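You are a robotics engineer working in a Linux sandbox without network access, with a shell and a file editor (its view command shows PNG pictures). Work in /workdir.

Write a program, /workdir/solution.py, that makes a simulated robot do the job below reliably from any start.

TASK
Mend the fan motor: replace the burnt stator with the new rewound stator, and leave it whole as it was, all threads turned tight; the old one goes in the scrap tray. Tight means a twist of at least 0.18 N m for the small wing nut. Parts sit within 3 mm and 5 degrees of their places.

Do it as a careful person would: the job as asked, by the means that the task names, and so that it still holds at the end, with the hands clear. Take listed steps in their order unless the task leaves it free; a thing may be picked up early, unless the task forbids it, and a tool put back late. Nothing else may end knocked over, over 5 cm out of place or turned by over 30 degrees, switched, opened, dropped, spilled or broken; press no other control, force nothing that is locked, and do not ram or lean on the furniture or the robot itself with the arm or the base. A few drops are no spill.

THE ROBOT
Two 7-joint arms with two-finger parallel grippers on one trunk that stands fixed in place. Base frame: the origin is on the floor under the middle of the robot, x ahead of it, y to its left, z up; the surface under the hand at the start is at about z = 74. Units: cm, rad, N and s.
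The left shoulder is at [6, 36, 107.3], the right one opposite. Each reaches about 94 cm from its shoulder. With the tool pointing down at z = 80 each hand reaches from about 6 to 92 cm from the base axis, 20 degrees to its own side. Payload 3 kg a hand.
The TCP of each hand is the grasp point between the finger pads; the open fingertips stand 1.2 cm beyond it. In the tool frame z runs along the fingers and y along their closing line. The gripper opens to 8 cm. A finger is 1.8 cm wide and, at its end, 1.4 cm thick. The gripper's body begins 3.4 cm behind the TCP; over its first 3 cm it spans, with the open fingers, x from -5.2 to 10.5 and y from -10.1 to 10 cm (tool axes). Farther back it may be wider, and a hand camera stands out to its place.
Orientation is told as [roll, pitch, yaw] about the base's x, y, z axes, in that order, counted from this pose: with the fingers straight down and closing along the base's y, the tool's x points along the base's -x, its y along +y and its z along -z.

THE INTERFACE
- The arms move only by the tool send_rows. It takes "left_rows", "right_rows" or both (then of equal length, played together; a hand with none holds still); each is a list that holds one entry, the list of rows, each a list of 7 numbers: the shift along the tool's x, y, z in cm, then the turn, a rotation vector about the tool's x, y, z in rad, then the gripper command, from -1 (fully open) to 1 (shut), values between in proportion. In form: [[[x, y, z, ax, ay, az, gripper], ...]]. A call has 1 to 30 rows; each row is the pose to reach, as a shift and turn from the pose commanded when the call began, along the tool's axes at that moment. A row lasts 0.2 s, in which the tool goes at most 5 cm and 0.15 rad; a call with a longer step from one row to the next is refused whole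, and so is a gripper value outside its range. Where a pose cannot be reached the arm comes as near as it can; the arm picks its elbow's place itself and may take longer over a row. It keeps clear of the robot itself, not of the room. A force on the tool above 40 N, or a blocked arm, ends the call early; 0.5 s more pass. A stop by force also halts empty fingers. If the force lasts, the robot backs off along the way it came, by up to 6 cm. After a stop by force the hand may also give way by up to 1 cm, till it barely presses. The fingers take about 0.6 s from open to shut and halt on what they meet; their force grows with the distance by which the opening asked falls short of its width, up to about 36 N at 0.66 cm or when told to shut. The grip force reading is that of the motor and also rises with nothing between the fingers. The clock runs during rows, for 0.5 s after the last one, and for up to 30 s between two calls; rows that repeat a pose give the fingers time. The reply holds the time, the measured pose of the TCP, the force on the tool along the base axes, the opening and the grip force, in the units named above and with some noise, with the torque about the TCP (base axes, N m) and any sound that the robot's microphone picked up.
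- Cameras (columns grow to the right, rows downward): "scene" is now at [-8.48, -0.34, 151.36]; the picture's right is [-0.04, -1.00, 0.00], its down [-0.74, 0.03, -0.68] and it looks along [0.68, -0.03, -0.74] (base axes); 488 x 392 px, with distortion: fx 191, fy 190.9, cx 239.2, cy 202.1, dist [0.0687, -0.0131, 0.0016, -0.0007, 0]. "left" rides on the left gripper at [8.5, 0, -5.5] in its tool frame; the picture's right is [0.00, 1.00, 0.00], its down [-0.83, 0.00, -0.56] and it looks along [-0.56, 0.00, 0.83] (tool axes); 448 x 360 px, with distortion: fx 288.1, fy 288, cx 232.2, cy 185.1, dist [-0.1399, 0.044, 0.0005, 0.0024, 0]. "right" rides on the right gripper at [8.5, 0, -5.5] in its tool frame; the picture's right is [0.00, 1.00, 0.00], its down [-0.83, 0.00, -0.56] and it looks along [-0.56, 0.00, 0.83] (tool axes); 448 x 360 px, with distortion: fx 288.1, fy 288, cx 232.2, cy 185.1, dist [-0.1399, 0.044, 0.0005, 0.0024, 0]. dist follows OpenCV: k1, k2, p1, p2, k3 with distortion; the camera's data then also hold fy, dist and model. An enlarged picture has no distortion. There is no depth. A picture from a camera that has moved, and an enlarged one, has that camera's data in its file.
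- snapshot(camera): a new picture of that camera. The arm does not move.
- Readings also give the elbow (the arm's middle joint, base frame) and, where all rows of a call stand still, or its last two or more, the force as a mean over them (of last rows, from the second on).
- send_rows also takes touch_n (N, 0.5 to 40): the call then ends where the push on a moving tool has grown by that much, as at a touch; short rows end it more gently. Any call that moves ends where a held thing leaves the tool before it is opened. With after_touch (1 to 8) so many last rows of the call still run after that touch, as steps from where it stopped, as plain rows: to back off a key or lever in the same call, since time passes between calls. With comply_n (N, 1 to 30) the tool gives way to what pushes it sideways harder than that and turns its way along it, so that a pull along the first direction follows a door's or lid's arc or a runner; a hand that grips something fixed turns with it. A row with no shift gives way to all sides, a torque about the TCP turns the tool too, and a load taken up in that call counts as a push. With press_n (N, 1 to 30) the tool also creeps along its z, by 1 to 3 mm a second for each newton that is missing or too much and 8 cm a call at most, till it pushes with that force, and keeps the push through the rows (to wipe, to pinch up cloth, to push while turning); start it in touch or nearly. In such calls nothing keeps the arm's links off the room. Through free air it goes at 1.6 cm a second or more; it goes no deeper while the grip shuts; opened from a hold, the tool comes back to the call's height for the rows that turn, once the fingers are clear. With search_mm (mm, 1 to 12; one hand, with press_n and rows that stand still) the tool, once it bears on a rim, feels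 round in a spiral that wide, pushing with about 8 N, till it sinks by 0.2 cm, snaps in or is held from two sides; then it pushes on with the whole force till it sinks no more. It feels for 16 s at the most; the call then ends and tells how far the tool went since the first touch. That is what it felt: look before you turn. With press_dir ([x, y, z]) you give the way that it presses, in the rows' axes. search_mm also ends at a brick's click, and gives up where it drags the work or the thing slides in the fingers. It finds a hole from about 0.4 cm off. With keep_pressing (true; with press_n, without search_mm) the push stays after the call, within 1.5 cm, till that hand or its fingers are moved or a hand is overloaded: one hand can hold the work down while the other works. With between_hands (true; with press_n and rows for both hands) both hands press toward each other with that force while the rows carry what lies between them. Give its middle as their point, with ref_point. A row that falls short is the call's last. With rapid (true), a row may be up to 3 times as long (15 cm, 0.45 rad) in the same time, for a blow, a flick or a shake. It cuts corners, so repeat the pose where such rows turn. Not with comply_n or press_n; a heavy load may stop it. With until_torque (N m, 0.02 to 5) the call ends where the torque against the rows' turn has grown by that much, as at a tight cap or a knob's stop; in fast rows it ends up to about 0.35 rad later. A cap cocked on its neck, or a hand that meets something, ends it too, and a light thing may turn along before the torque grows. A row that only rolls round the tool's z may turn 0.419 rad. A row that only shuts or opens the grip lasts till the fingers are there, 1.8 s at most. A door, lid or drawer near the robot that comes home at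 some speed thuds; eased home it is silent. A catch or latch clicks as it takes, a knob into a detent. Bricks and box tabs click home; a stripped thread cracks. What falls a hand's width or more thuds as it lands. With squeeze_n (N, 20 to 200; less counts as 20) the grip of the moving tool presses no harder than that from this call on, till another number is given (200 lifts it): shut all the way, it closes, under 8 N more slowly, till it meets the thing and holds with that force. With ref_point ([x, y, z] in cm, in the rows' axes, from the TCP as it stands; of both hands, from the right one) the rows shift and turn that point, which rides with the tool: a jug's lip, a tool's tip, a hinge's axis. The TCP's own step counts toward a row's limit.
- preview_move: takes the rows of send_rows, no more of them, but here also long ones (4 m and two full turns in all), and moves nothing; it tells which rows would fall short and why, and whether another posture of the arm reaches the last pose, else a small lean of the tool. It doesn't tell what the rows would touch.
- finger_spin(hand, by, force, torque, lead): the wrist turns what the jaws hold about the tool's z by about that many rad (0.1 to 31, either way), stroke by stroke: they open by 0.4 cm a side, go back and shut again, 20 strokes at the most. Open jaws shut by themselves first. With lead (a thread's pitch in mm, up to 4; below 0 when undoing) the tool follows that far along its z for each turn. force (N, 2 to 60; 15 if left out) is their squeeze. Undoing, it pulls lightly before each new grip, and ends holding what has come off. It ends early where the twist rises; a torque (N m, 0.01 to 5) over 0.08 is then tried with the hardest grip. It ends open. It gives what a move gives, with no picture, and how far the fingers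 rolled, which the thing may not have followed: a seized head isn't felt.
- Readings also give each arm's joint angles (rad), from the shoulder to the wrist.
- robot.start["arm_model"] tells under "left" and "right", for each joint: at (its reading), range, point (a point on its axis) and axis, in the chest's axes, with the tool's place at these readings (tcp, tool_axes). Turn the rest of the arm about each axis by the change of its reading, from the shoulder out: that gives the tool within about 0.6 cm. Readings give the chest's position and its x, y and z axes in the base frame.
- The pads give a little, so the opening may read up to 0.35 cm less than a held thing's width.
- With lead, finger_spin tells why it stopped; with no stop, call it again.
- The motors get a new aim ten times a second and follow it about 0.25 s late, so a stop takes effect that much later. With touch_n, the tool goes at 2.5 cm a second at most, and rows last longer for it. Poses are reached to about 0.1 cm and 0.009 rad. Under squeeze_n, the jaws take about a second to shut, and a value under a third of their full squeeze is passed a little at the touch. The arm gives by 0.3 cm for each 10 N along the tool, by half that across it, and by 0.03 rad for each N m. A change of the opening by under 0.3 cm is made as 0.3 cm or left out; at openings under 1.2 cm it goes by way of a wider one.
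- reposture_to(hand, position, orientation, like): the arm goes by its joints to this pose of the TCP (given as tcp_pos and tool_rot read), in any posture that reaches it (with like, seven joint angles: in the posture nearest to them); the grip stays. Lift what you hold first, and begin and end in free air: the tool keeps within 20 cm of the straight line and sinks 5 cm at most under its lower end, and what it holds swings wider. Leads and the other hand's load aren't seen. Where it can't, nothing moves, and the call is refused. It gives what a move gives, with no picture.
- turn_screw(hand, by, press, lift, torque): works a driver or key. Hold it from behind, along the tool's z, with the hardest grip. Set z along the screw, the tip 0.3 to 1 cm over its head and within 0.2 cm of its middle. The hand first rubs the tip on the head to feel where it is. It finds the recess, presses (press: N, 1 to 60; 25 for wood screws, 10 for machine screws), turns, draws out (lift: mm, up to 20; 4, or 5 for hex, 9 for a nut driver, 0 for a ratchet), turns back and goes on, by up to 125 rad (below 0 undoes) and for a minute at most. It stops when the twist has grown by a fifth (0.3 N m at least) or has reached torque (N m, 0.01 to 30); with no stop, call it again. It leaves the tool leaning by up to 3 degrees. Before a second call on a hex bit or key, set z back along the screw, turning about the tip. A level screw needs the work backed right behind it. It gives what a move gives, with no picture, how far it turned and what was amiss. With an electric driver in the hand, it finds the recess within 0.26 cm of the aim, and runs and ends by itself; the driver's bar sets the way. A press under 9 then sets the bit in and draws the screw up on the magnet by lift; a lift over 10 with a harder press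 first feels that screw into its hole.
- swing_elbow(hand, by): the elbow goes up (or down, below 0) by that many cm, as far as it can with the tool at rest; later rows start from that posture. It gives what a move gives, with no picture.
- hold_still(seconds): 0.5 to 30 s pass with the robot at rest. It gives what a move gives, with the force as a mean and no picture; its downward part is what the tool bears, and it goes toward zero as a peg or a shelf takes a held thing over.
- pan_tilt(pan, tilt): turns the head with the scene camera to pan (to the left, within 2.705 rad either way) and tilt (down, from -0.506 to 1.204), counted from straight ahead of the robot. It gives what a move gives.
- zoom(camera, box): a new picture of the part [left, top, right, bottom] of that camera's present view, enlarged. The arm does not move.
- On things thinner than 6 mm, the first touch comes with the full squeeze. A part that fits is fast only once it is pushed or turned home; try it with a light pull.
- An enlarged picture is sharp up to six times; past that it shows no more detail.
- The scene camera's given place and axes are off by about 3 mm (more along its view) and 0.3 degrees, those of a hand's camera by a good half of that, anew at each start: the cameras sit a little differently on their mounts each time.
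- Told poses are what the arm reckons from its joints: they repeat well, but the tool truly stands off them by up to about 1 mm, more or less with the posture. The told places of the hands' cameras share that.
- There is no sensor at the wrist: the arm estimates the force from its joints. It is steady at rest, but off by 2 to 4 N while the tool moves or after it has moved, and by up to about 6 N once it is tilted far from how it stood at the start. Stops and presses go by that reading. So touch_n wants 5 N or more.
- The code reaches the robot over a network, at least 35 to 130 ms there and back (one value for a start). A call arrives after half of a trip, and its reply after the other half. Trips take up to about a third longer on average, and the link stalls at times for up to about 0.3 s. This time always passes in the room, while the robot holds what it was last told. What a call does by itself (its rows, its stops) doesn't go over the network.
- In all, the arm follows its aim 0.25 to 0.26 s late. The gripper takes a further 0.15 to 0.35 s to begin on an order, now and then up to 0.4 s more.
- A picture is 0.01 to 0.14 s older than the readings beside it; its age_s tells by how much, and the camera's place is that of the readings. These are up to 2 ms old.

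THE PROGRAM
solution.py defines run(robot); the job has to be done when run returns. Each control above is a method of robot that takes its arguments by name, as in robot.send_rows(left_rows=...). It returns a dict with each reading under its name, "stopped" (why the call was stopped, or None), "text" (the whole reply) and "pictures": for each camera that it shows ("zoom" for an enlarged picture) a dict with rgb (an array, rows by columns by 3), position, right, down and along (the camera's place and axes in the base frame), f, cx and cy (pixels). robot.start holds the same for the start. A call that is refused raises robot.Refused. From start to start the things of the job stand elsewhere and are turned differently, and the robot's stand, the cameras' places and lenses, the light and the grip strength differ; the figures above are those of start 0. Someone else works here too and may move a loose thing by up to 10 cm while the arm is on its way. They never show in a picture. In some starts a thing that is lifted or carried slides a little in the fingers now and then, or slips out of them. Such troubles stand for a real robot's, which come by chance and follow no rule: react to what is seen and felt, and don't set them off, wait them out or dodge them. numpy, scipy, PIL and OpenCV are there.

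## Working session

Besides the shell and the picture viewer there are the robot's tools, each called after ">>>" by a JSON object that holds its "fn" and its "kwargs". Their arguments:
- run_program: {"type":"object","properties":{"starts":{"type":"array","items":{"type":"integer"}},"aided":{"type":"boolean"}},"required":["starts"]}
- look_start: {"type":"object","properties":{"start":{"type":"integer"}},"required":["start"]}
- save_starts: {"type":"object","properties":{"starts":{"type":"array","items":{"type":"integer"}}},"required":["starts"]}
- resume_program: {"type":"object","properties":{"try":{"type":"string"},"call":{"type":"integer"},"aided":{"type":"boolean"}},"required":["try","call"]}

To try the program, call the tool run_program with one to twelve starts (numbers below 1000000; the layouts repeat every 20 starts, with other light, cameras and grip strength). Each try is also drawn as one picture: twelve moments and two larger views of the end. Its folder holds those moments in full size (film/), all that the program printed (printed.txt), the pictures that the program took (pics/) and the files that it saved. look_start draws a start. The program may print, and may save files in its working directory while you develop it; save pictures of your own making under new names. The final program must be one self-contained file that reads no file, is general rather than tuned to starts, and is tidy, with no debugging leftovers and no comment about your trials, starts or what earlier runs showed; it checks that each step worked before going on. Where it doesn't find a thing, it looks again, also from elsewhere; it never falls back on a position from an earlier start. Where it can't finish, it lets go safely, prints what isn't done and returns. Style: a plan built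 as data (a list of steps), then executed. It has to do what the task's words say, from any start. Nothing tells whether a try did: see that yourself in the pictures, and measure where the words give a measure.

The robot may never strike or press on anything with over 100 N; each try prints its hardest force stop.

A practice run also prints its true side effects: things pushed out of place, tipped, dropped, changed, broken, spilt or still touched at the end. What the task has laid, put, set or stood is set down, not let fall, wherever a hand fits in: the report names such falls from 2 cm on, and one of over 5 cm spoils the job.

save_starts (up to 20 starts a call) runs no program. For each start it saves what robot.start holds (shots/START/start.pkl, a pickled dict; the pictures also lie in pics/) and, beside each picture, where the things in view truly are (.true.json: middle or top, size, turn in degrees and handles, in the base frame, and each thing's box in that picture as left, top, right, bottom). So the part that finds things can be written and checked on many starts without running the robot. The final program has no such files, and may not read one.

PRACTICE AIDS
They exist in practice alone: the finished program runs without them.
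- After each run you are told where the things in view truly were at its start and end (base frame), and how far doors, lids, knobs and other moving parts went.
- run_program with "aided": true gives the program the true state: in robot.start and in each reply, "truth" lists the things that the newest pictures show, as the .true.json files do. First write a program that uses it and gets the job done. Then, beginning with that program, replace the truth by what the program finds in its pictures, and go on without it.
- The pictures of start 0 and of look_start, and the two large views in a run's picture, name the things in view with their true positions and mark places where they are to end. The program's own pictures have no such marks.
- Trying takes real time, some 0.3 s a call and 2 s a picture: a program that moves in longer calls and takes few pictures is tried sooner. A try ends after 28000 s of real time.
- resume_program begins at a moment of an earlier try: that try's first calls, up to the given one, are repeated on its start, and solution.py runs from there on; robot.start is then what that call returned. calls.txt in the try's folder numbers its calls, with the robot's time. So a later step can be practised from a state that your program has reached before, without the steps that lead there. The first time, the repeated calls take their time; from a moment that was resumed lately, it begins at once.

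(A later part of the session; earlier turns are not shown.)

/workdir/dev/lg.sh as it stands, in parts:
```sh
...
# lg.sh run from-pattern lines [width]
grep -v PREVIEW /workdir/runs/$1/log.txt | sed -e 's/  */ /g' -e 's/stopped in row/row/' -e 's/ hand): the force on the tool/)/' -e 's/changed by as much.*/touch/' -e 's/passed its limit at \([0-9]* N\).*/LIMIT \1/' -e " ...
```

View /tmp/a.png

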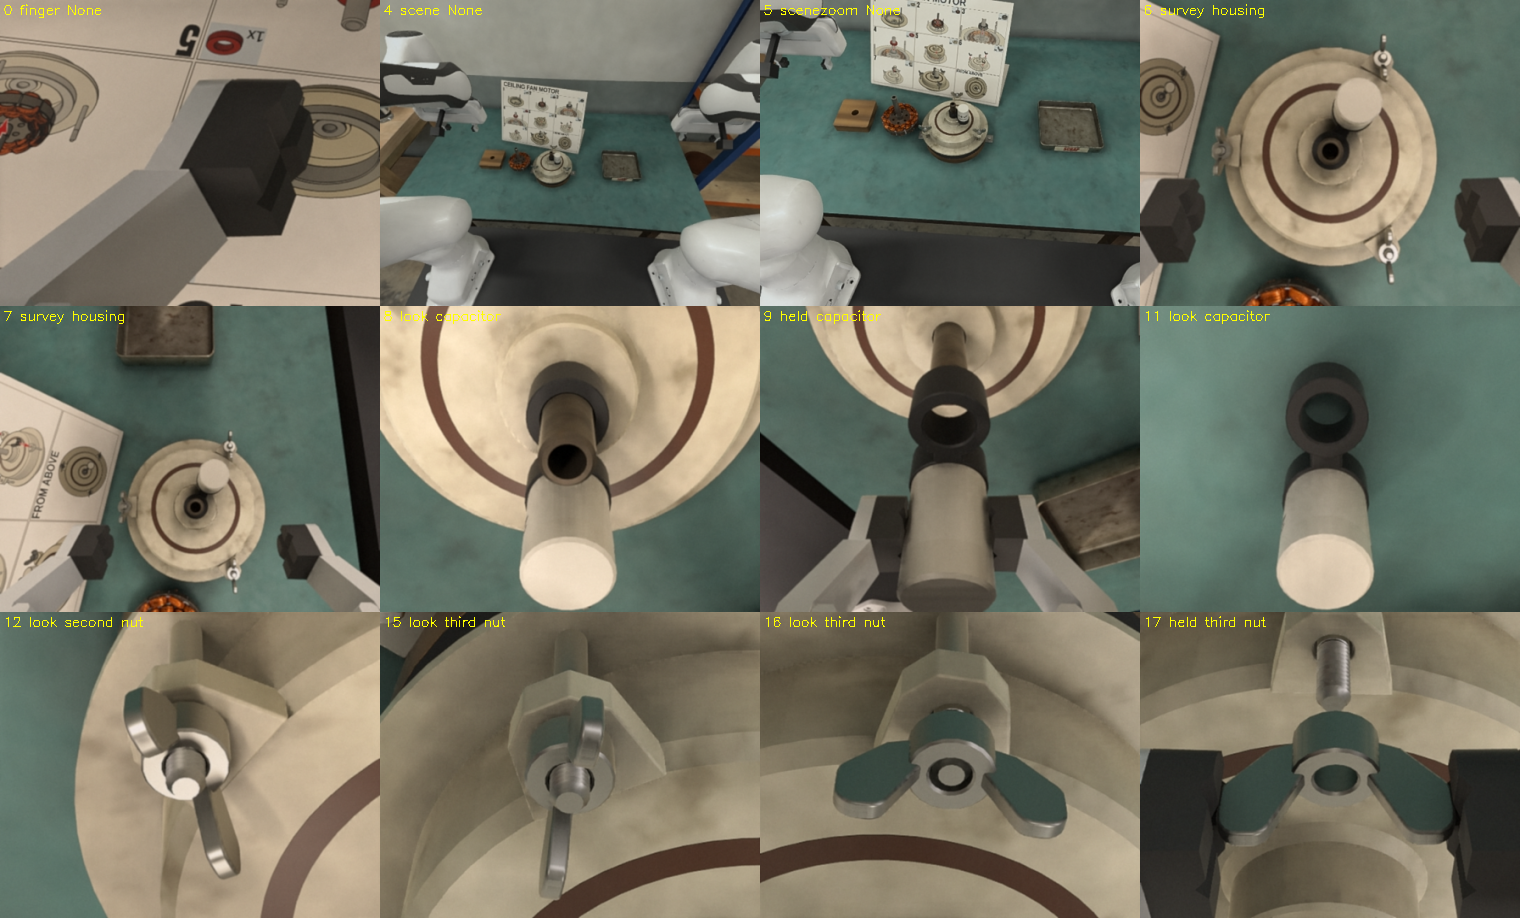

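View /tmp/b.png

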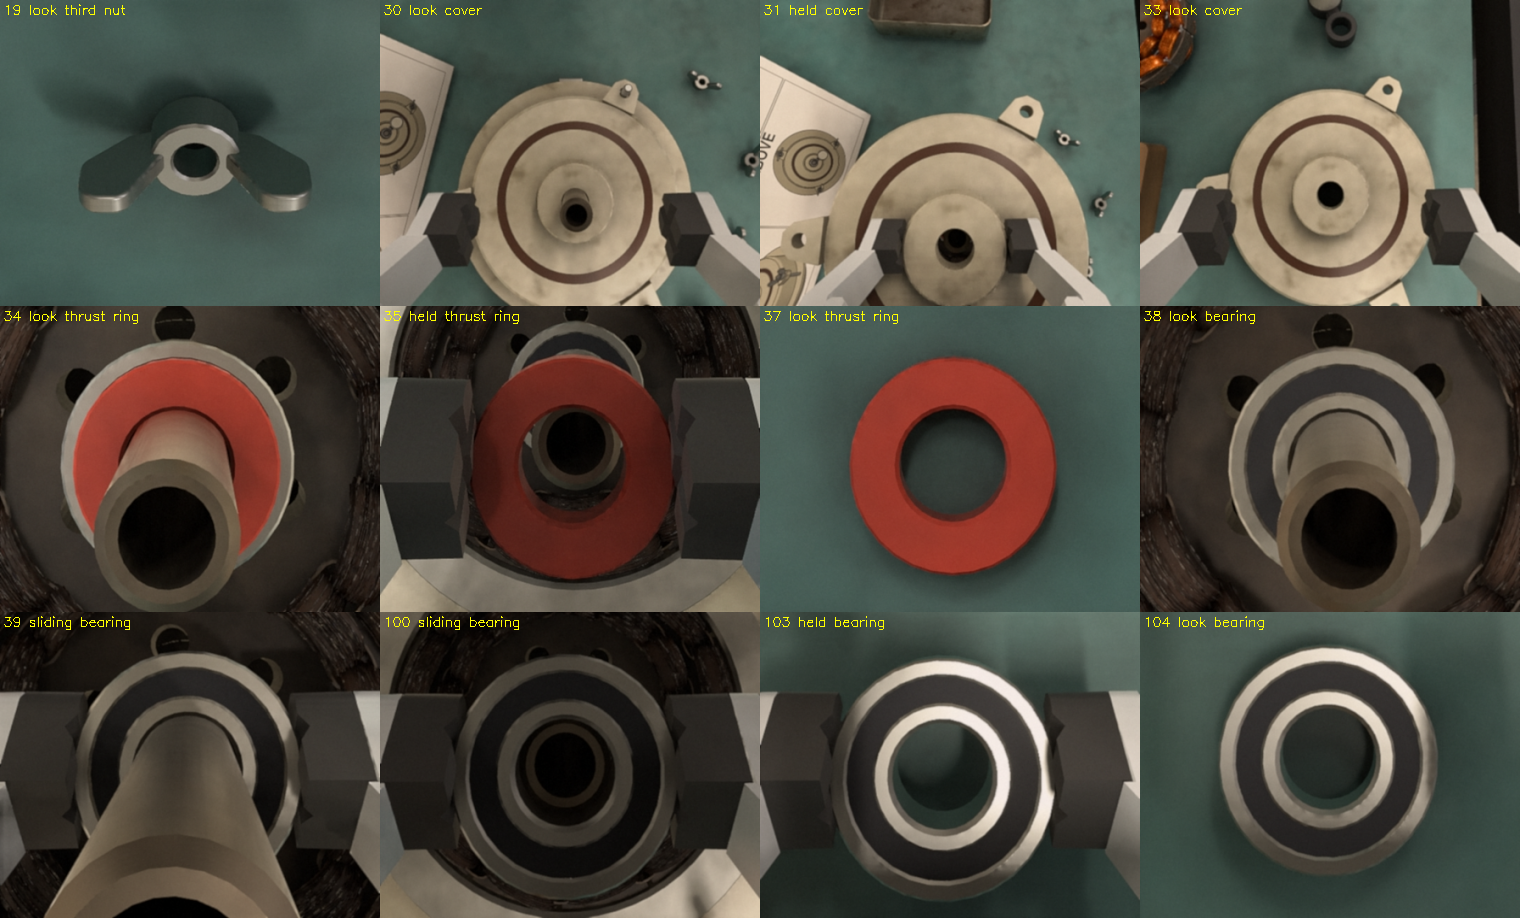

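View /tmp/c.png

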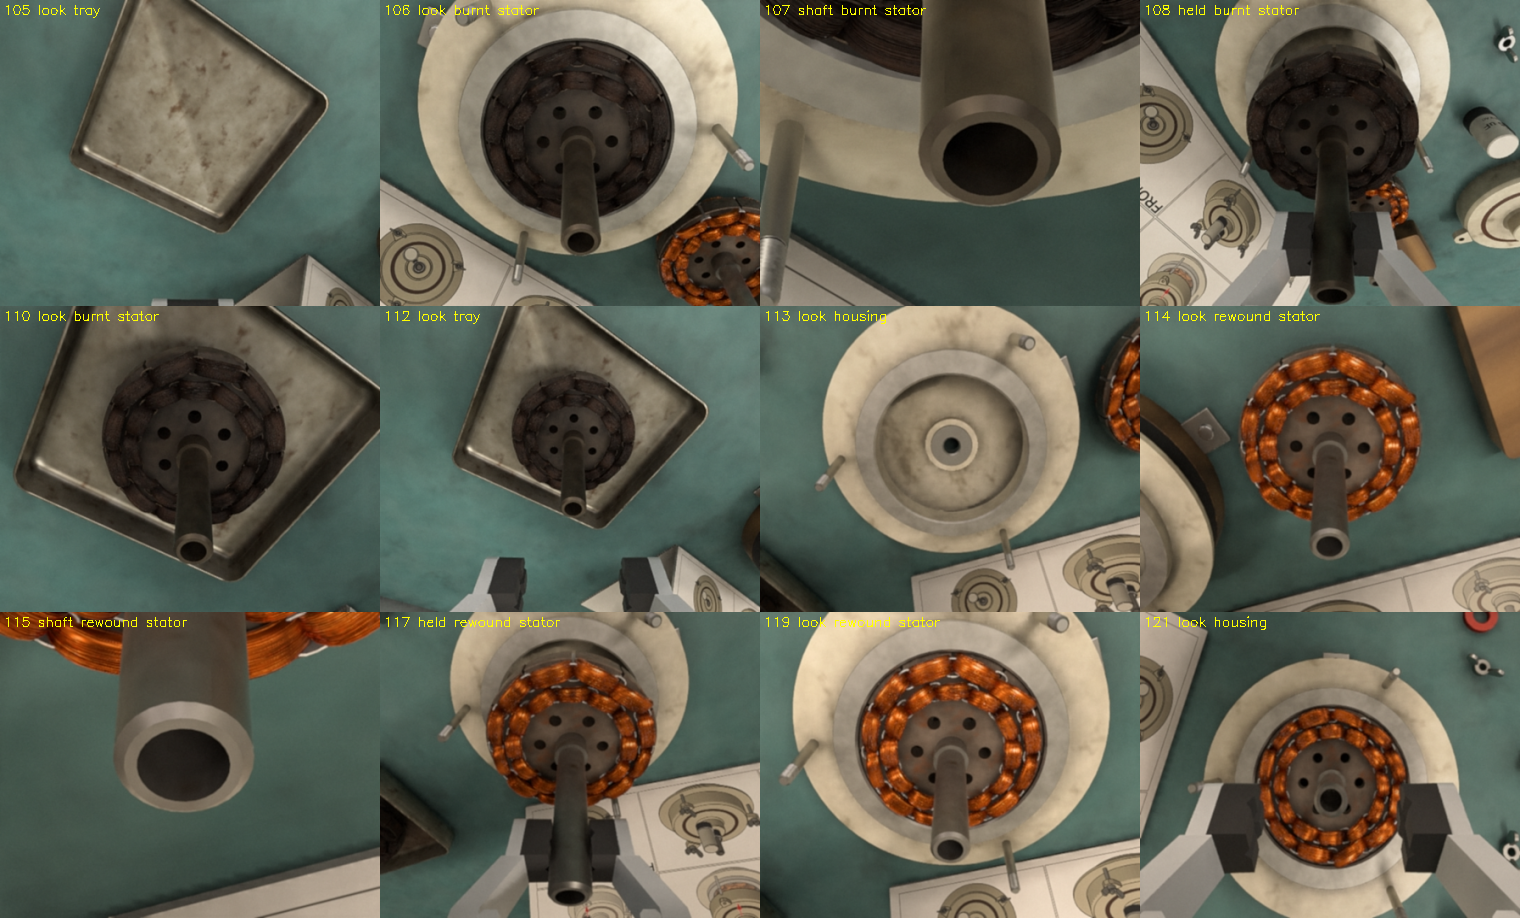

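View /tmp/d.png

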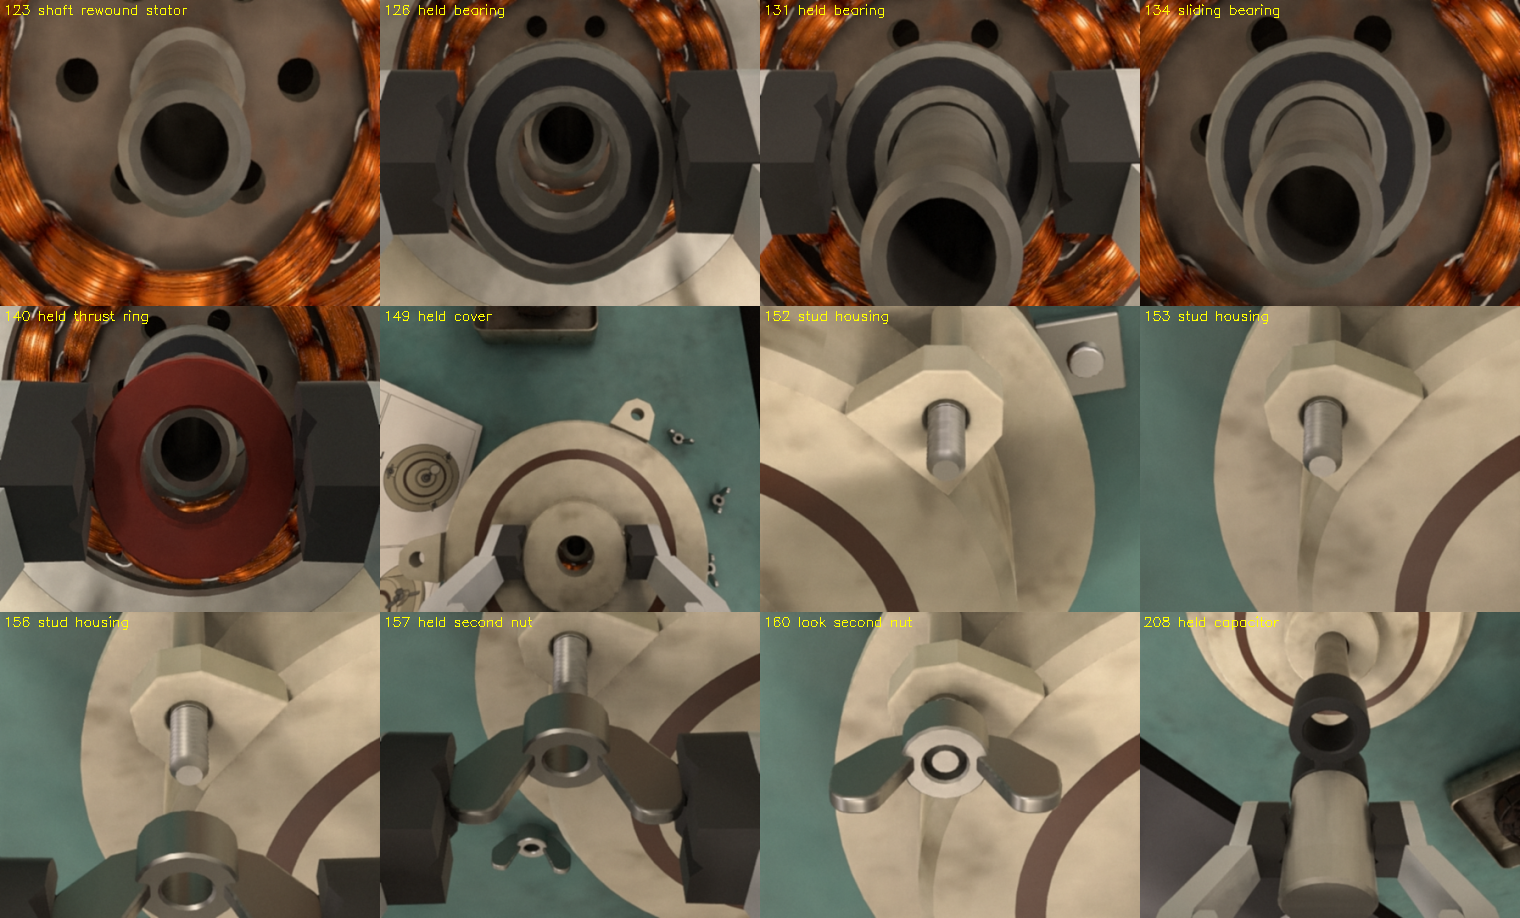

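>>> {"fn": "run_program", "kwargs": {"starts": [20,21,22,23,24,25,26,27,29,31,32,33], "aided": true}}

```text
start 20: the program ran to its end; ended at 1130 s after 835 calls; force stops 0; side effects: none; picture: runs/028_start20/film.png
truly, at the start (base frame, cm): rewound stator middle [66.0, 24.3, 81.7], turned -101.0 degrees; top cover middle [49.4, -5.0, 81.7], turned -90.0 degrees; clip-on capacitor middle [47.6, -6.5, 86.8], turned -120.0 degrees; small wing nut middle [56.5, -5.0, 83.4], turned -90.0 degrees; small wing nut middle [44.5, 1.9, 83.4], turned -90.0 degrees; small wing nut middle [44.5, -11.9, 83.4], turned -90.0 degrees; burnt stator middle [48.5, -5.0, 82.8], turned -90.0 degrees; scrap top [53.5, -37.0, 74.4], turned -90.0 degrees; stator rest block middle [66.0, 24.3, 75.3], turned -101.0 degrees; motor housing middle [48.5, -5.0, 80.0], turned -90.0 degrees; motor leaflet middle [75.1, -11.4, 87.3], turned -85.0 degrees; scrap tray middle [53.5, -37.0, 75.5], turned -90.0 degrees
truly, at the end (base frame, cm): rewound stator middle [48.8, -4.8, 82.8], turned -109.0 degrees; top cover middle [49.7, -4.9, 81.7], turned -95.0 degrees; clip-on capacitor middle [47.8, -6.2, 86.8], turned -125.0 degrees; small wing nut middle [56.7, -5.6, 83.4], turned -12.0 degrees; burnt stator middle [53.5, -37.0, 80.2], turned -91.0 degrees; scrap top [53.5, -37.0, 74.4], turned -90.0 degrees; scrap tray middle [53.5, -37.0, 75.5], turned -90.0 degrees; stator rest block middle [66.0, 24.3, 75.3], turned -101.0 degrees; motor housing middle [48.8, -4.8, 80.0], turned -95.0 degrees

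start 21: the program ran to its end; ended at 1101 s after 846 calls; force stops 1, the hardest at 40 N; side effects: none; picture: runs/028_start21/film.png
truly, at the start (base frame, cm): rewound stator middle [40.8, 31.5, 79.8], turned -179.0 degrees; top cover middle [49.4, 10.0, 81.7], turned -90.0 degrees; clip-on capacitor middle [47.6, 8.5, 86.8], turned -120.0 degrees; small wing nut middle [56.5, 10.0, 83.4], turned -90.0 degrees; small wing nut middle [44.5, 16.9, 83.4], turned -90.0 degrees; small wing nut middle [44.5, 3.1, 83.4], turned -90.0 degrees; burnt stator middle [48.5, 10.0, 82.8], turned -90.0 degrees; scrap top [53.5, -22.0, 74.4], turned -90.0 degrees; scrap tray middle [53.5, -22.0, 75.5], turned -90.0 degrees; motor leaflet middle [79.1, 0.7, 87.3], turned -99.0 degrees; stator rest block middle [53.5, 40.0, 75.3], turned -90.0 degrees; motor housing middle [48.5, 10.0, 80.0], turned -90.0 degrees
truly, at the end (base frame, cm): rewound stator middle [48.3, 10.4, 82.8], turned -179.0 degrees; top cover middle [49.3, 10.3, 81.7], turned -92.0 degrees; clip-on capacitor middle [47.4, 8.9, 86.8], turned -122.0 degrees; small wing nut middle [56.3, 10.2, 83.4], turned 3.0 degrees; small wing nut middle [44.5, 17.4, 83.4], turned 119.0 degrees; small wing nut middle [44.2, 3.5, 83.4], turned 62.0 degrees; burnt stator middle [53.6, -21.9, 80.2], turned -90.0 degrees; scrap top [53.5, -22.0, 74.4], turned -90.0 degrees; stator rest block middle [53.5, 40.0, 75.3], turned -90.0 degrees; scrap tray middle [53.5, -22.0, 75.5], turned -90.0 degrees; motor housing middle [48.3, 10.4, 80.0], turned -91.0 degrees

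start 22: the program ran to its end; ended at 1083 s after 812 calls; force stops 0; side effects: none; picture: runs/028_start22/film.png
truly, at the start (base frame, cm): rewound stator middle [46.8, 30.9, 81.7], turned -105.0 degrees; top cover middle [54.5, 5.0, 81.7], turned -90.0 degrees; clip-on capacitor middle [52.6, 3.5, 86.8], turned -120.0 degrees; small wing nut middle [61.5, 5.0, 83.4], turned -90.0 degrees; small wing nut middle [49.5, 11.9, 83.4], turned -90.0 degrees; burnt stator middle [53.5, 5.0, 82.8], turned -90.0 degrees; scrap top [58.5, -27.0, 74.4], turned -90.0 degrees; stator rest block middle [46.8, 30.9, 75.3], turned -105.0 degrees; scrap tray middle [58.5, -27.0, 75.5], turned -90.0 degrees; motor housing middle [53.5, 5.0, 80.0], turned -90.0 degrees; motor leaflet middle [82.8, 8.6, 87.3], turned -95.0 degrees
truly, at the end (base frame, cm): rewound stator middle [53.5, 5.4, 82.8], turned -107.0 degrees; top cover middle [54.5, 5.4, 81.7], turned -92.0 degrees; clip-on capacitor middle [52.6, 3.9, 86.8], turned -122.0 degrees; small wing nut middle [61.5, 5.1, 83.4], turned -2.0 degrees; small wing nut middle [49.8, 12.4, 83.4], turned 114.0 degrees; small wing nut middle [49.3, -1.4, 83.4], turned 51.0 degrees; burnt stator middle [58.5, -27.0, 80.2], turned -90.0 degrees; scrap top [58.5, -27.0, 74.4], turned -90.0 degrees; stator rest block middle [46.7, 30.9, 75.3], turned -105.0 degrees; scrap tray middle [58.5, -27.0, 75.5], turned -90.0 degrees

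start 23: the program ran to its end; ended at 1154 s after 835 calls; force stops 1, the hardest at 40 N; side effects: none; picture: runs/028_start23/film.png
truly, at the start (base frame, cm): rewound stator middle [61.0, 21.8, 81.7], turned -83.0 degrees; top cover middle [59.4, -5.0, 81.7], turned -90.0 degrees; clip-on capacitor middle [57.6, -6.5, 86.8], turned -120.0 degrees; small wing nut middle [66.5, -5.0, 83.4], turned -90.0 degrees; small wing nut middle [54.5, 1.9, 83.4], turned -90.0 degrees; small wing nut middle [54.5, -11.9, 83.4], turned -90.0 degrees; burnt stator middle [58.5, -5.0, 82.8], turned -90.0 degrees; scrap top [63.5, -37.0, 74.4], turned -90.0 degrees; stator rest block middle [61.0, 21.8, 75.3], turned -83.0 degrees; motor housing middle [58.5, -5.0, 80.0], turned -90.0 degrees; scrap tray middle [63.5, -37.0, 75.5], turned -90.0 degrees
truly, at the end (base frame, cm): rewound stator middle [58.4, -4.6, 82.8], turned -91.0 degrees; top cover middle [59.3, -4.6, 81.7], turned -90.0 degrees; clip-on capacitor middle [57.5, -6.1, 86.8], turned -121.0 degrees; small wing nut middle [66.3, -4.7, 83.4], turned -10.0 degrees; small wing nut middle [54.4, 2.4, 83.4], turned 121.0 degrees; small wing nut middle [54.3, -11.5, 83.4], turned 51.0 degrees; burnt stator middle [63.5, -37.0, 80.2], turned -90.0 degrees; scrap top [63.5, -37.0, 74.4], turned -90.0 degrees; scrap tray middle [63.5, -37.0, 75.5], turned -90.0 degrees; stator rest block middle [61.0, 21.8, 75.3], turned -83.0 degrees

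start 24: the program ran to its end; ended at 756 s after 533 calls; force stops 0; side effects: none; picture: runs/028_start24/film.png
truly, at the start (base frame, cm): rewound stator middle [78.7, 34.1, 81.7], turned -83.0 degrees; top cover middle [64.5, 5.0, 81.7], turned -90.0 degrees; clip-on capacitor middle [62.6, 3.5, 86.8], turned -120.0 degrees; small wing nut middle [71.5, 5.0, 83.4], turned -90.0 degrees; small wing nut middle [59.5, 11.9, 83.4], turned -90.0 degrees; small wing nut middle [59.5, -1.9, 83.4], turned -90.0 degrees; burnt stator middle [63.5, 5.0, 82.8], turned -90.0 degrees; scrap top [68.5, -27.0, 74.4], turned -90.0 degrees; scrap tray middle [68.5, -27.0, 75.5], turned -90.0 degrees; motor housing middle [63.5, 5.0, 80.0], turned -90.0 degrees; stator rest block middle [78.7, 34.1, 75.3], turned -83.0 degrees; motor leaflet middle [91.1, -4.5, 87.3], turned -89.0 degrees
truly, at the end (base frame, cm): rewound stator middle [63.5, 5.4, 82.8], turned -88.0 degrees; top cover middle [64.4, 5.4, 81.7], turned -88.0 degrees; clip-on capacitor middle [51.4, 16.1, 76.6], turned -61.0 degrees; small wing nut middle [46.8, 8.5, 74.6], turned 58.0 degrees; small wing nut middle [59.3, 12.2, 83.4], turned -156.0 degrees; small wing nut middle [44.4, 0.6, 74.9], turned 112.0 degrees; burnt stator middle [68.5, -27.0, 80.2], turned -90.0 degrees; scrap top [68.5, -27.0, 74.4], turned -90.0 degrees; motor housing middle [63.5, 5.4, 80.0], turned -88.0 degrees; scrap tray middle [68.5, -27.0, 75.5], turned -90.0 degrees; motor leaflet middle [91.1, -4.5, 87.3], turned -89.0 degrees; stator rest block middle [78.6, 34.1, 75.3], turned -84.0 degrees
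('ABORT', SystemError('tipped'))

start 25: the program ran to its end; ended at 1139 s after 855 calls; force stops 1, the hardest at 40 N; side effects: none; picture: runs/028_start25/film.png
truly, at the start (base frame, cm): rewound stator middle [65.4, 18.7, 81.7], turned -115.0 degrees; top cover middle [59.4, -5.0, 81.7], turned -90.0 degrees; clip-on capacitor middle [57.6, -6.5, 86.8], turned -120.0 degrees; small wing nut middle [66.5, -5.0, 83.4], turned -90.0 degrees; small wing nut middle [54.5, 1.9, 83.4], turned -90.0 degrees; small wing nut middle [54.5, -11.9, 83.4], turned -90.0 degrees; burnt stator middle [58.5, -5.0, 82.8], turned -90.0 degrees; scrap top [63.5, -37.0, 74.4], turned -90.0 degrees; stator rest block middle [65.4, 18.7, 75.3], turned -115.0 degrees; scrap tray middle [63.5, -37.0, 75.5], turned -90.0 degrees; motor housing middle [58.5, -5.0, 80.0], turned -90.0 degrees; motor leaflet middle [89.0, -1.2, 87.3], turned -102.0 degrees
truly, at the end (base frame, cm): rewound stator middle [58.4, -4.7, 82.8], turned -123.0 degrees; top cover middle [59.4, -4.8, 81.7], turned -93.0 degrees; clip-on capacitor middle [57.4, -6.1, 86.8], turned -124.0 degrees; small wing nut middle [66.4, -5.1, 83.4], turned -4.0 degrees; small wing nut middle [54.8, 2.4, 83.4], turned 126.0 degrees; small wing nut middle [54.1, -11.4, 83.4], turned 63.0 degrees; burnt stator middle [63.6, -37.0, 80.2], turned -90.0 degrees; scrap top [63.5, -37.0, 74.4], turned -90.0 degrees; scrap tray middle [63.5, -37.0, 75.5], turned -90.0 degrees; stator rest block middle [65.4, 18.7, 75.3], turned -115.0 degrees

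start 26: the program ran to its end; ended at 1231 s after 883 calls; force stops 2, the hardest at 40 N; side effects: none; picture: runs/028_start26/film.png
truly, at the start (base frame, cm): rewound stator middle [45.7, 20.1, 79.8], turned 13.0 degrees; top cover middle [54.4, 0.0, 81.7], turned -90.0 degrees; clip-on capacitor middle [52.6, -1.5, 86.8], turned -120.0 degrees; small wing nut middle [61.5, 0.0, 83.4], turned -90.0 degrees; small wing nut middle [49.5, 6.9, 83.4], turned -90.0 degrees; small wing nut middle [49.5, -6.9, 83.4], turned -90.0 degrees; burnt stator middle [53.5, 0.0, 82.8], turned -90.0 degrees; scrap top [58.5, -32.0, 74.4], turned -90.0 degrees; motor housing middle [53.5, 0.0, 80.0], turned -90.0 degrees; stator rest block middle [58.5, 30.0, 75.3], turned -90.0 degrees; motor leaflet middle [79.9, 1.8, 87.3], turned -86.0 degrees; scrap tray middle [58.5, -32.0, 75.5], turned -90.0 degrees
truly, at the end (base frame, cm): rewound stator middle [53.4, 0.3, 82.8], turned 22.0 degrees; top cover middle [54.3, 0.2, 81.7], turned -95.0 degrees; clip-on capacitor middle [52.4, -1.2, 86.8], turned -124.0 degrees; small wing nut middle [61.3, -0.4, 83.4], turned 3.0 degrees; small wing nut middle [50.0, 7.5, 83.4], turned 118.0 degrees; burnt stator middle [58.5, -32.0, 80.2], turned -90.0 degrees; scrap top [58.5, -32.0, 74.4], turned -90.0 degrees; stator rest block middle [58.5, 30.0, 75.3], turned -90.0 degrees; scrap tray middle [58.5, -32.0, 75.5], turned -90.0 degrees

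start 27: the program ran to its end; ended at 1111 s after 839 calls; force stops 0; side effects: none; picture: runs/028_start27/film.png
truly, at the start (base frame, cm): rewound stator middle [57.3, 24.8, 81.7], turned -98.0 degrees; top cover middle [64.4, 5.0, 81.7], turned -90.0 degrees; clip-on capacitor middle [62.6, 3.5, 86.8], turned -120.0 degrees; small wing nut middle [71.5, 5.0, 83.4], turned -90.0 degrees; small wing nut middle [59.5, 11.9, 83.4], turned -90.0 degrees; small wing nut middle [59.5, -1.9, 83.4], turned -90.0 degrees; burnt stator middle [63.5, 5.0, 82.8], turned -90.0 degrees; scrap top [68.5, -27.0, 74.4], turned -90.0 degrees; stator rest block middle [57.3, 24.8, 75.3], turned -98.0 degrees; motor housing middle [63.5, 5.0, 80.0], turned -90.0 degrees; scrap tray middle [68.5, -27.0, 75.5], turned -90.0 degrees; motor leaflet middle [94.7, 10.2, 87.3], turned -95.0 degrees
truly, at the end (base frame, cm): rewound stator middle [63.4, 5.3, 82.8], turned -109.0 degrees; top cover middle [64.3, 5.2, 81.7], turned -95.0 degrees; clip-on capacitor middle [62.4, 3.9, 86.8], turned -125.0 degrees; small wing nut middle [71.3, 4.7, 83.4], turned -5.0 degrees; small wing nut middle [59.9, 12.6, 83.4], turned 112.0 degrees; burnt stator middle [68.5, -27.0, 80.2], turned -90.0 degrees; scrap top [68.5, -27.0, 74.4], turned -90.0 degrees; stator rest block middle [57.3, 24.8, 75.3], turned -98.0 degrees; scrap tray middle [68.5, -27.0, 75.5], turned -90.0 degrees

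start 29: the program ran to its end; ended at 1206 s after 877 calls; force stops 1, the hardest at 47 N; side effects: none; picture: runs/028_start29/film.png
truly, at the start (base frame, cm): rewound stator middle [58.0, 33.1, 81.7], turned -95.0 degrees; top cover middle [59.5, 10.0, 81.7], turned -90.0 degrees; clip-on capacitor middle [57.6, 8.5, 86.8], turned -120.0 degrees; small wing nut middle [66.5, 10.0, 83.4], turned -90.0 degrees; small wing nut middle [54.5, 16.9, 83.4], turned -90.0 degrees; small wing nut middle [54.5, 3.1, 83.4], turned -90.0 degrees; burnt stator middle [58.5, 10.0, 82.8], turned -90.0 degrees; scrap top [63.5, -22.0, 74.4], turned -90.0 degrees; stator rest block middle [58.0, 33.1, 75.3], turned -95.0 degrees; motor housing middle [58.5, 10.0, 80.0], turned -90.0 degrees; scrap tray middle [63.5, -22.0, 75.5], turned -90.0 degrees; motor leaflet middle [88.1, 22.7, 87.3], turned -76.0 degrees
truly, at the end (base frame, cm): rewound stator middle [58.7, 10.3, 82.8], turned -89.0 degrees; top cover middle [59.6, 10.3, 81.7], turned -90.0 degrees; clip-on capacitor middle [57.8, 8.8, 86.8], turned -120.0 degrees; small wing nut middle [66.7, 10.3, 83.4], turned 6.0 degrees; small wing nut middle [54.7, 17.3, 83.4], turned 119.0 degrees; small wing nut middle [54.7, 3.4, 83.4], turned 54.0 degrees; burnt stator middle [63.5, -22.0, 80.2], turned -90.0 degrees; scrap top [63.5, -22.0, 74.4], turned -90.0 degrees; stator rest block middle [58.0, 33.1, 75.3], turned -95.0 degrees; scrap tray middle [63.5, -22.0, 75.5], turned -90.0 degrees; motor housing middle [58.7, 10.3, 80.0], turned -90.0 degrees

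start 31: the program ran to its end; ended at 1215 s after 884 calls; force stops 1, the hardest at 40 N; side effects: none; picture: runs/028_start31/film.png
truly, at the start (base frame, cm): rewound stator middle [69.9, 22.0, 79.8], turned -94.0 degrees; top cover middle [64.4, 5.0, 81.7], turned -90.0 degrees; clip-on capacitor middle [62.6, 3.5, 86.8], turned -120.0 degrees; small wing nut middle [71.5, 5.0, 83.4], turned -90.0 degrees; small wing nut middle [59.5, 11.9, 83.4], turned -90.0 degrees; small wing nut middle [59.5, -1.9, 83.4], turned -90.0 degrees; burnt stator middle [63.5, 5.0, 82.8], turned -90.0 degrees; scrap top [68.5, -27.0, 74.4], turned -90.0 degrees; scrap tray middle [68.5, -27.0, 75.5], turned -90.0 degrees; motor housing middle [63.5, 5.0, 80.0], turned -90.0 degrees; stator rest block middle [68.5, 35.0, 75.3], turned -90.0 degrees
truly, at the end (base frame, cm): rewound stator middle [63.5, 5.3, 82.8], turned -95.0 degrees; top cover middle [64.5, 5.2, 81.7], turned -94.0 degrees; clip-on capacitor middle [62.6, 3.9, 86.8], turned -124.0 degrees; small wing nut middle [71.5, 4.8, 83.4], turned -4.0 degrees; small wing nut middle [60.0, 12.5, 83.4], turned 117.0 degrees; small wing nut middle [59.1, -1.3, 83.4], turned 46.0 degrees; burnt stator middle [68.6, -27.0, 80.2], turned -90.0 degrees; scrap top [68.5, -27.0, 74.4], turned -90.0 degrees; stator rest block middle [68.5, 35.0, 75.3], turned -90.0 degrees; scrap tray middle [68.5, -27.0, 75.5], turned -90.0 degrees

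start 32: the program ran to its end; ended at 1095 s after 845 calls; force stops 0; side effects: none; picture: runs/028_start32/film.png
truly, at the start (base frame, cm): rewound stator middle [48.9, 17.4, 79.8], turned 15.0 degrees; top cover middle [54.4, 0.0, 81.7], turned -90.0 degrees; clip-on capacitor middle [52.6, -1.5, 86.8], turned -120.0 degrees; small wing nut middle [61.5, 0.0, 83.4], turned -90.0 degrees; small wing nut middle [49.5, 6.9, 83.4], turned -90.0 degrees; small wing nut middle [49.5, -6.9, 83.4], turned -90.0 degrees; burnt stator middle [53.5, 0.0, 82.8], turned -90.0 degrees; scrap top [58.5, -32.0, 74.4], turned -90.0 degrees; stator rest block middle [58.5, 30.0, 75.3], turned -90.0 degrees; motor housing middle [53.5, 0.0, 80.0], turned -90.0 degrees; scrap tray middle [58.5, -32.0, 75.5], turned -90.0 degrees; motor leaflet middle [80.2, 4.1, 87.3], turned -87.0 degrees
truly, at the end (base frame, cm): rewound stator middle [53.4, 0.3, 82.8], turned 12.0 degrees; top cover middle [54.4, 0.3, 81.7], turned -93.0 degrees; clip-on capacitor middle [52.4, -1.1, 86.8], turned -123.0 degrees; small wing nut middle [61.4, -0.1, 83.4], turned 8.0 degrees; small wing nut middle [49.7, 7.5, 83.4], turned 122.0 degrees; small wing nut middle [49.0, -6.4, 83.4], turned 47.0 degrees; burnt stator middle [58.5, -32.0, 80.2], turned -89.0 degrees; scrap top [58.5, -32.0, 74.4], turned -90.0 degrees; stator rest block middle [58.5, 30.0, 75.3], turned -90.0 degrees; scrap tray middle [58.5, -32.0, 75.5], turned -90.0 degrees

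start 33: the program ran to its end; ended at 1146 s after 882 calls; force stops 1, the hardest at 40 N; side effects: none; picture: runs/028_start33/film.png
truly, at the start (base frame, cm): rewound stator middle [46.8, 28.0, 81.7], turned -86.0 degrees; top cover middle [54.4, 0.0, 81.7], turned -90.0 degrees; clip-on capacitor middle [52.6, -1.5, 86.8], turned -120.0 degrees; small wing nut middle [61.5, 0.0, 83.4], turned -90.0 degrees; small wing nut middle [49.5, -6.9, 83.4], turned -90.0 degrees; burnt stator middle [53.5, 0.0, 82.8], turned -90.0 degrees; scrap top [58.5, -32.0, 74.4], turned -90.0 degrees; stator rest block middle [46.8, 28.0, 75.3], turned -86.0 degrees; scrap tray middle [58.5, -32.0, 75.5], turned -90.0 degrees; motor housing middle [53.5, 0.0, 80.0], turned -90.0 degrees; motor leaflet middle [82.7, -1.5, 87.3], turned -79.0 degrees
truly, at the end (base frame, cm): rewound stator middle [53.3, 0.3, 82.8], turned -91.0 degrees; top cover middle [54.3, 0.3, 81.7], turned -92.0 degrees; clip-on capacitor middle [52.4, -1.1, 86.8], turned -122.0 degrees; burnt stator middle [58.5, -31.9, 80.2], turned -90.0 degrees; scrap top [58.5, -32.0, 74.4], turned -90.0 degrees; stator rest block middle [46.8, 28.0, 75.3], turned -86.0 degrees; scrap tray middle [58.5, -32.0, 75.5], turned -90.0 degrees
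```

```bash
cd /workdir; for s in 20 21 22 23 24 25 26 27 29 31 32 33; do echo "== $s: $(grep -c '^done' runs/028_start$s/log.txt)"; grep -E '^[a-zA-Z]|MOVED|FOUND|LIMIT|passed its limit|left the tool' runs/028_start$s/log.txt | grep -v '^done' | sed -e 's/  */ /g' -e 's/stopped in row/row/' -e 's/ hand): the force on the tool/)/' -e 's/passed its limit at \([0-9]* N\).*/LIMIT \1/' | cut -c1-170; done
```

```text
== 20: 27
== 21: 27
 343.1 l [] p=[48.44 9.98 82.22] yaw=90.0 F=[-1.7 -0.7 -1.2] Tz=0.21 w=3.42 row 4 (right) LIMIT 40 N
== 22: 27
== 23: 27
 370.3 l [] p=[58.52 -4.98 86.77] yaw=89.6 F=[ -0.2 0. -11.3] Tz=0.1 w=3.4 row 10 (right) LIMIT 40 N
== 24: 17
 745.0 l [] p=[51.32 7.14 87.21] yaw=-35.5 F=[-0.8 -1.4 -0.7] Tz=-0.06 w=0.0 row 3 (left hand): the held thing left the tool; the commanded pose is now the measured one
screw on first nut: the first nut left the fingers
 FOUND {'name': 'small wing nut', 'centre': [46.8, 8.5, 74.6], 'size': [3.4, 1.4, 1.8], 'yaw': 58.0, 'tilt': 118, 'foot_top_z': [73.5, 75.6]}
ABORT tipped
== 25: 27
 359.8 l [] p=[58.41 -5.24 82.14] yaw=90.0 F=[ 0.4 -0.1 -0.8] Tz=0.09 w=5.17 row 1 (right) LIMIT 40 N
pull off bearing: the left arm stopped: row 1 (right) LIMIT 40 N
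 MOVED 402.9 burnt stator [58.4, -5.1, 83.2] -> [58.4, -5.2, 83.8] 10
 405.6 l [] p=[58.6 -4.57 85.95] yaw=89.9 F=[-3.1 0. 0.4] Tz=0.37 w=0.0 row 10 (left hand): the held thing left the tool; the commanded pose is now the measured one
 MOVED 405.6 burnt stator [58.4, -5.2, 83.8] -> [58.6, -6.0, 83.2] 19
 MOVED 415.3 burnt stator [58.6, -6.0, 83.2] -> [58.4, -5.3, 83.7] 12
 MOVED 456.2 burnt stator [58.5, -5.0, 83.3] -> [58.5, -4.6, 82.8] 0
== 26: 27
 390.9 l [] p=[53.58 0. 84. ] yaw=95.9 F=[-1.5 1.9 -2.6] Tz=0.14 w=3.33 row 7 (right) LIMIT 40 N
 563.1 l [] p=[36.51 34.92 75.57] yaw=90.0 F=[2.6 0.6 0.5] Tz=-0.11 w=3.33 row 1 (left) LIMIT 40 N
push on bearing: the left arm stopped: row 1 (left) LIMIT 40 N
== 27: 27
 358.2 l [] p=[63.54 5.06 84.8 ] yaw=90.2 F=[-2.4 0.2 0.6] Tz=0.2 w=1.48 row 12 (left hand): the held thing left the tool; the commanded pose is now the measured one
== 29: 27
 604.2 r [] p=[ 45.52 -12.47 79.23] yaw=-90.5 F=[-11.2 0.4 27.1] Tz=-0.64 w=6.5 row 1 (right) LIMIT 47 N
fit cover: the right arm stopped: row 1 (right) LIMIT 47 N
 MOVED 611.5 top cover [46.3, -12.4, 76.5] -> [43.8, -18.8, 76.5] 0
 FOUND {'name': 'top cover', 'centre': [43.8, -18.8, 76.5], 'size': [15.8, 15.9, 5.0], 'yaw': -90.0, 'tilt': 0, 'foot_top_z': [74.0, 79.0]}
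== 31: 27
 388.0 l [] p=[63.6 4.92 82.51] yaw=84.9 F=[-2. 2.5 1.9] Tz=0.28 w=3.35 row 14 (right) LIMIT 40 N
== 32: 27
== 33: 27
 360.7 l [] p=[5.349e+01 8.000e-02 8.215e+01] yaw=86.0 F=[-0.8 1.3 -1.6] Tz=0.1 w=3.41 row 4 (right) LIMIT 40 N
```

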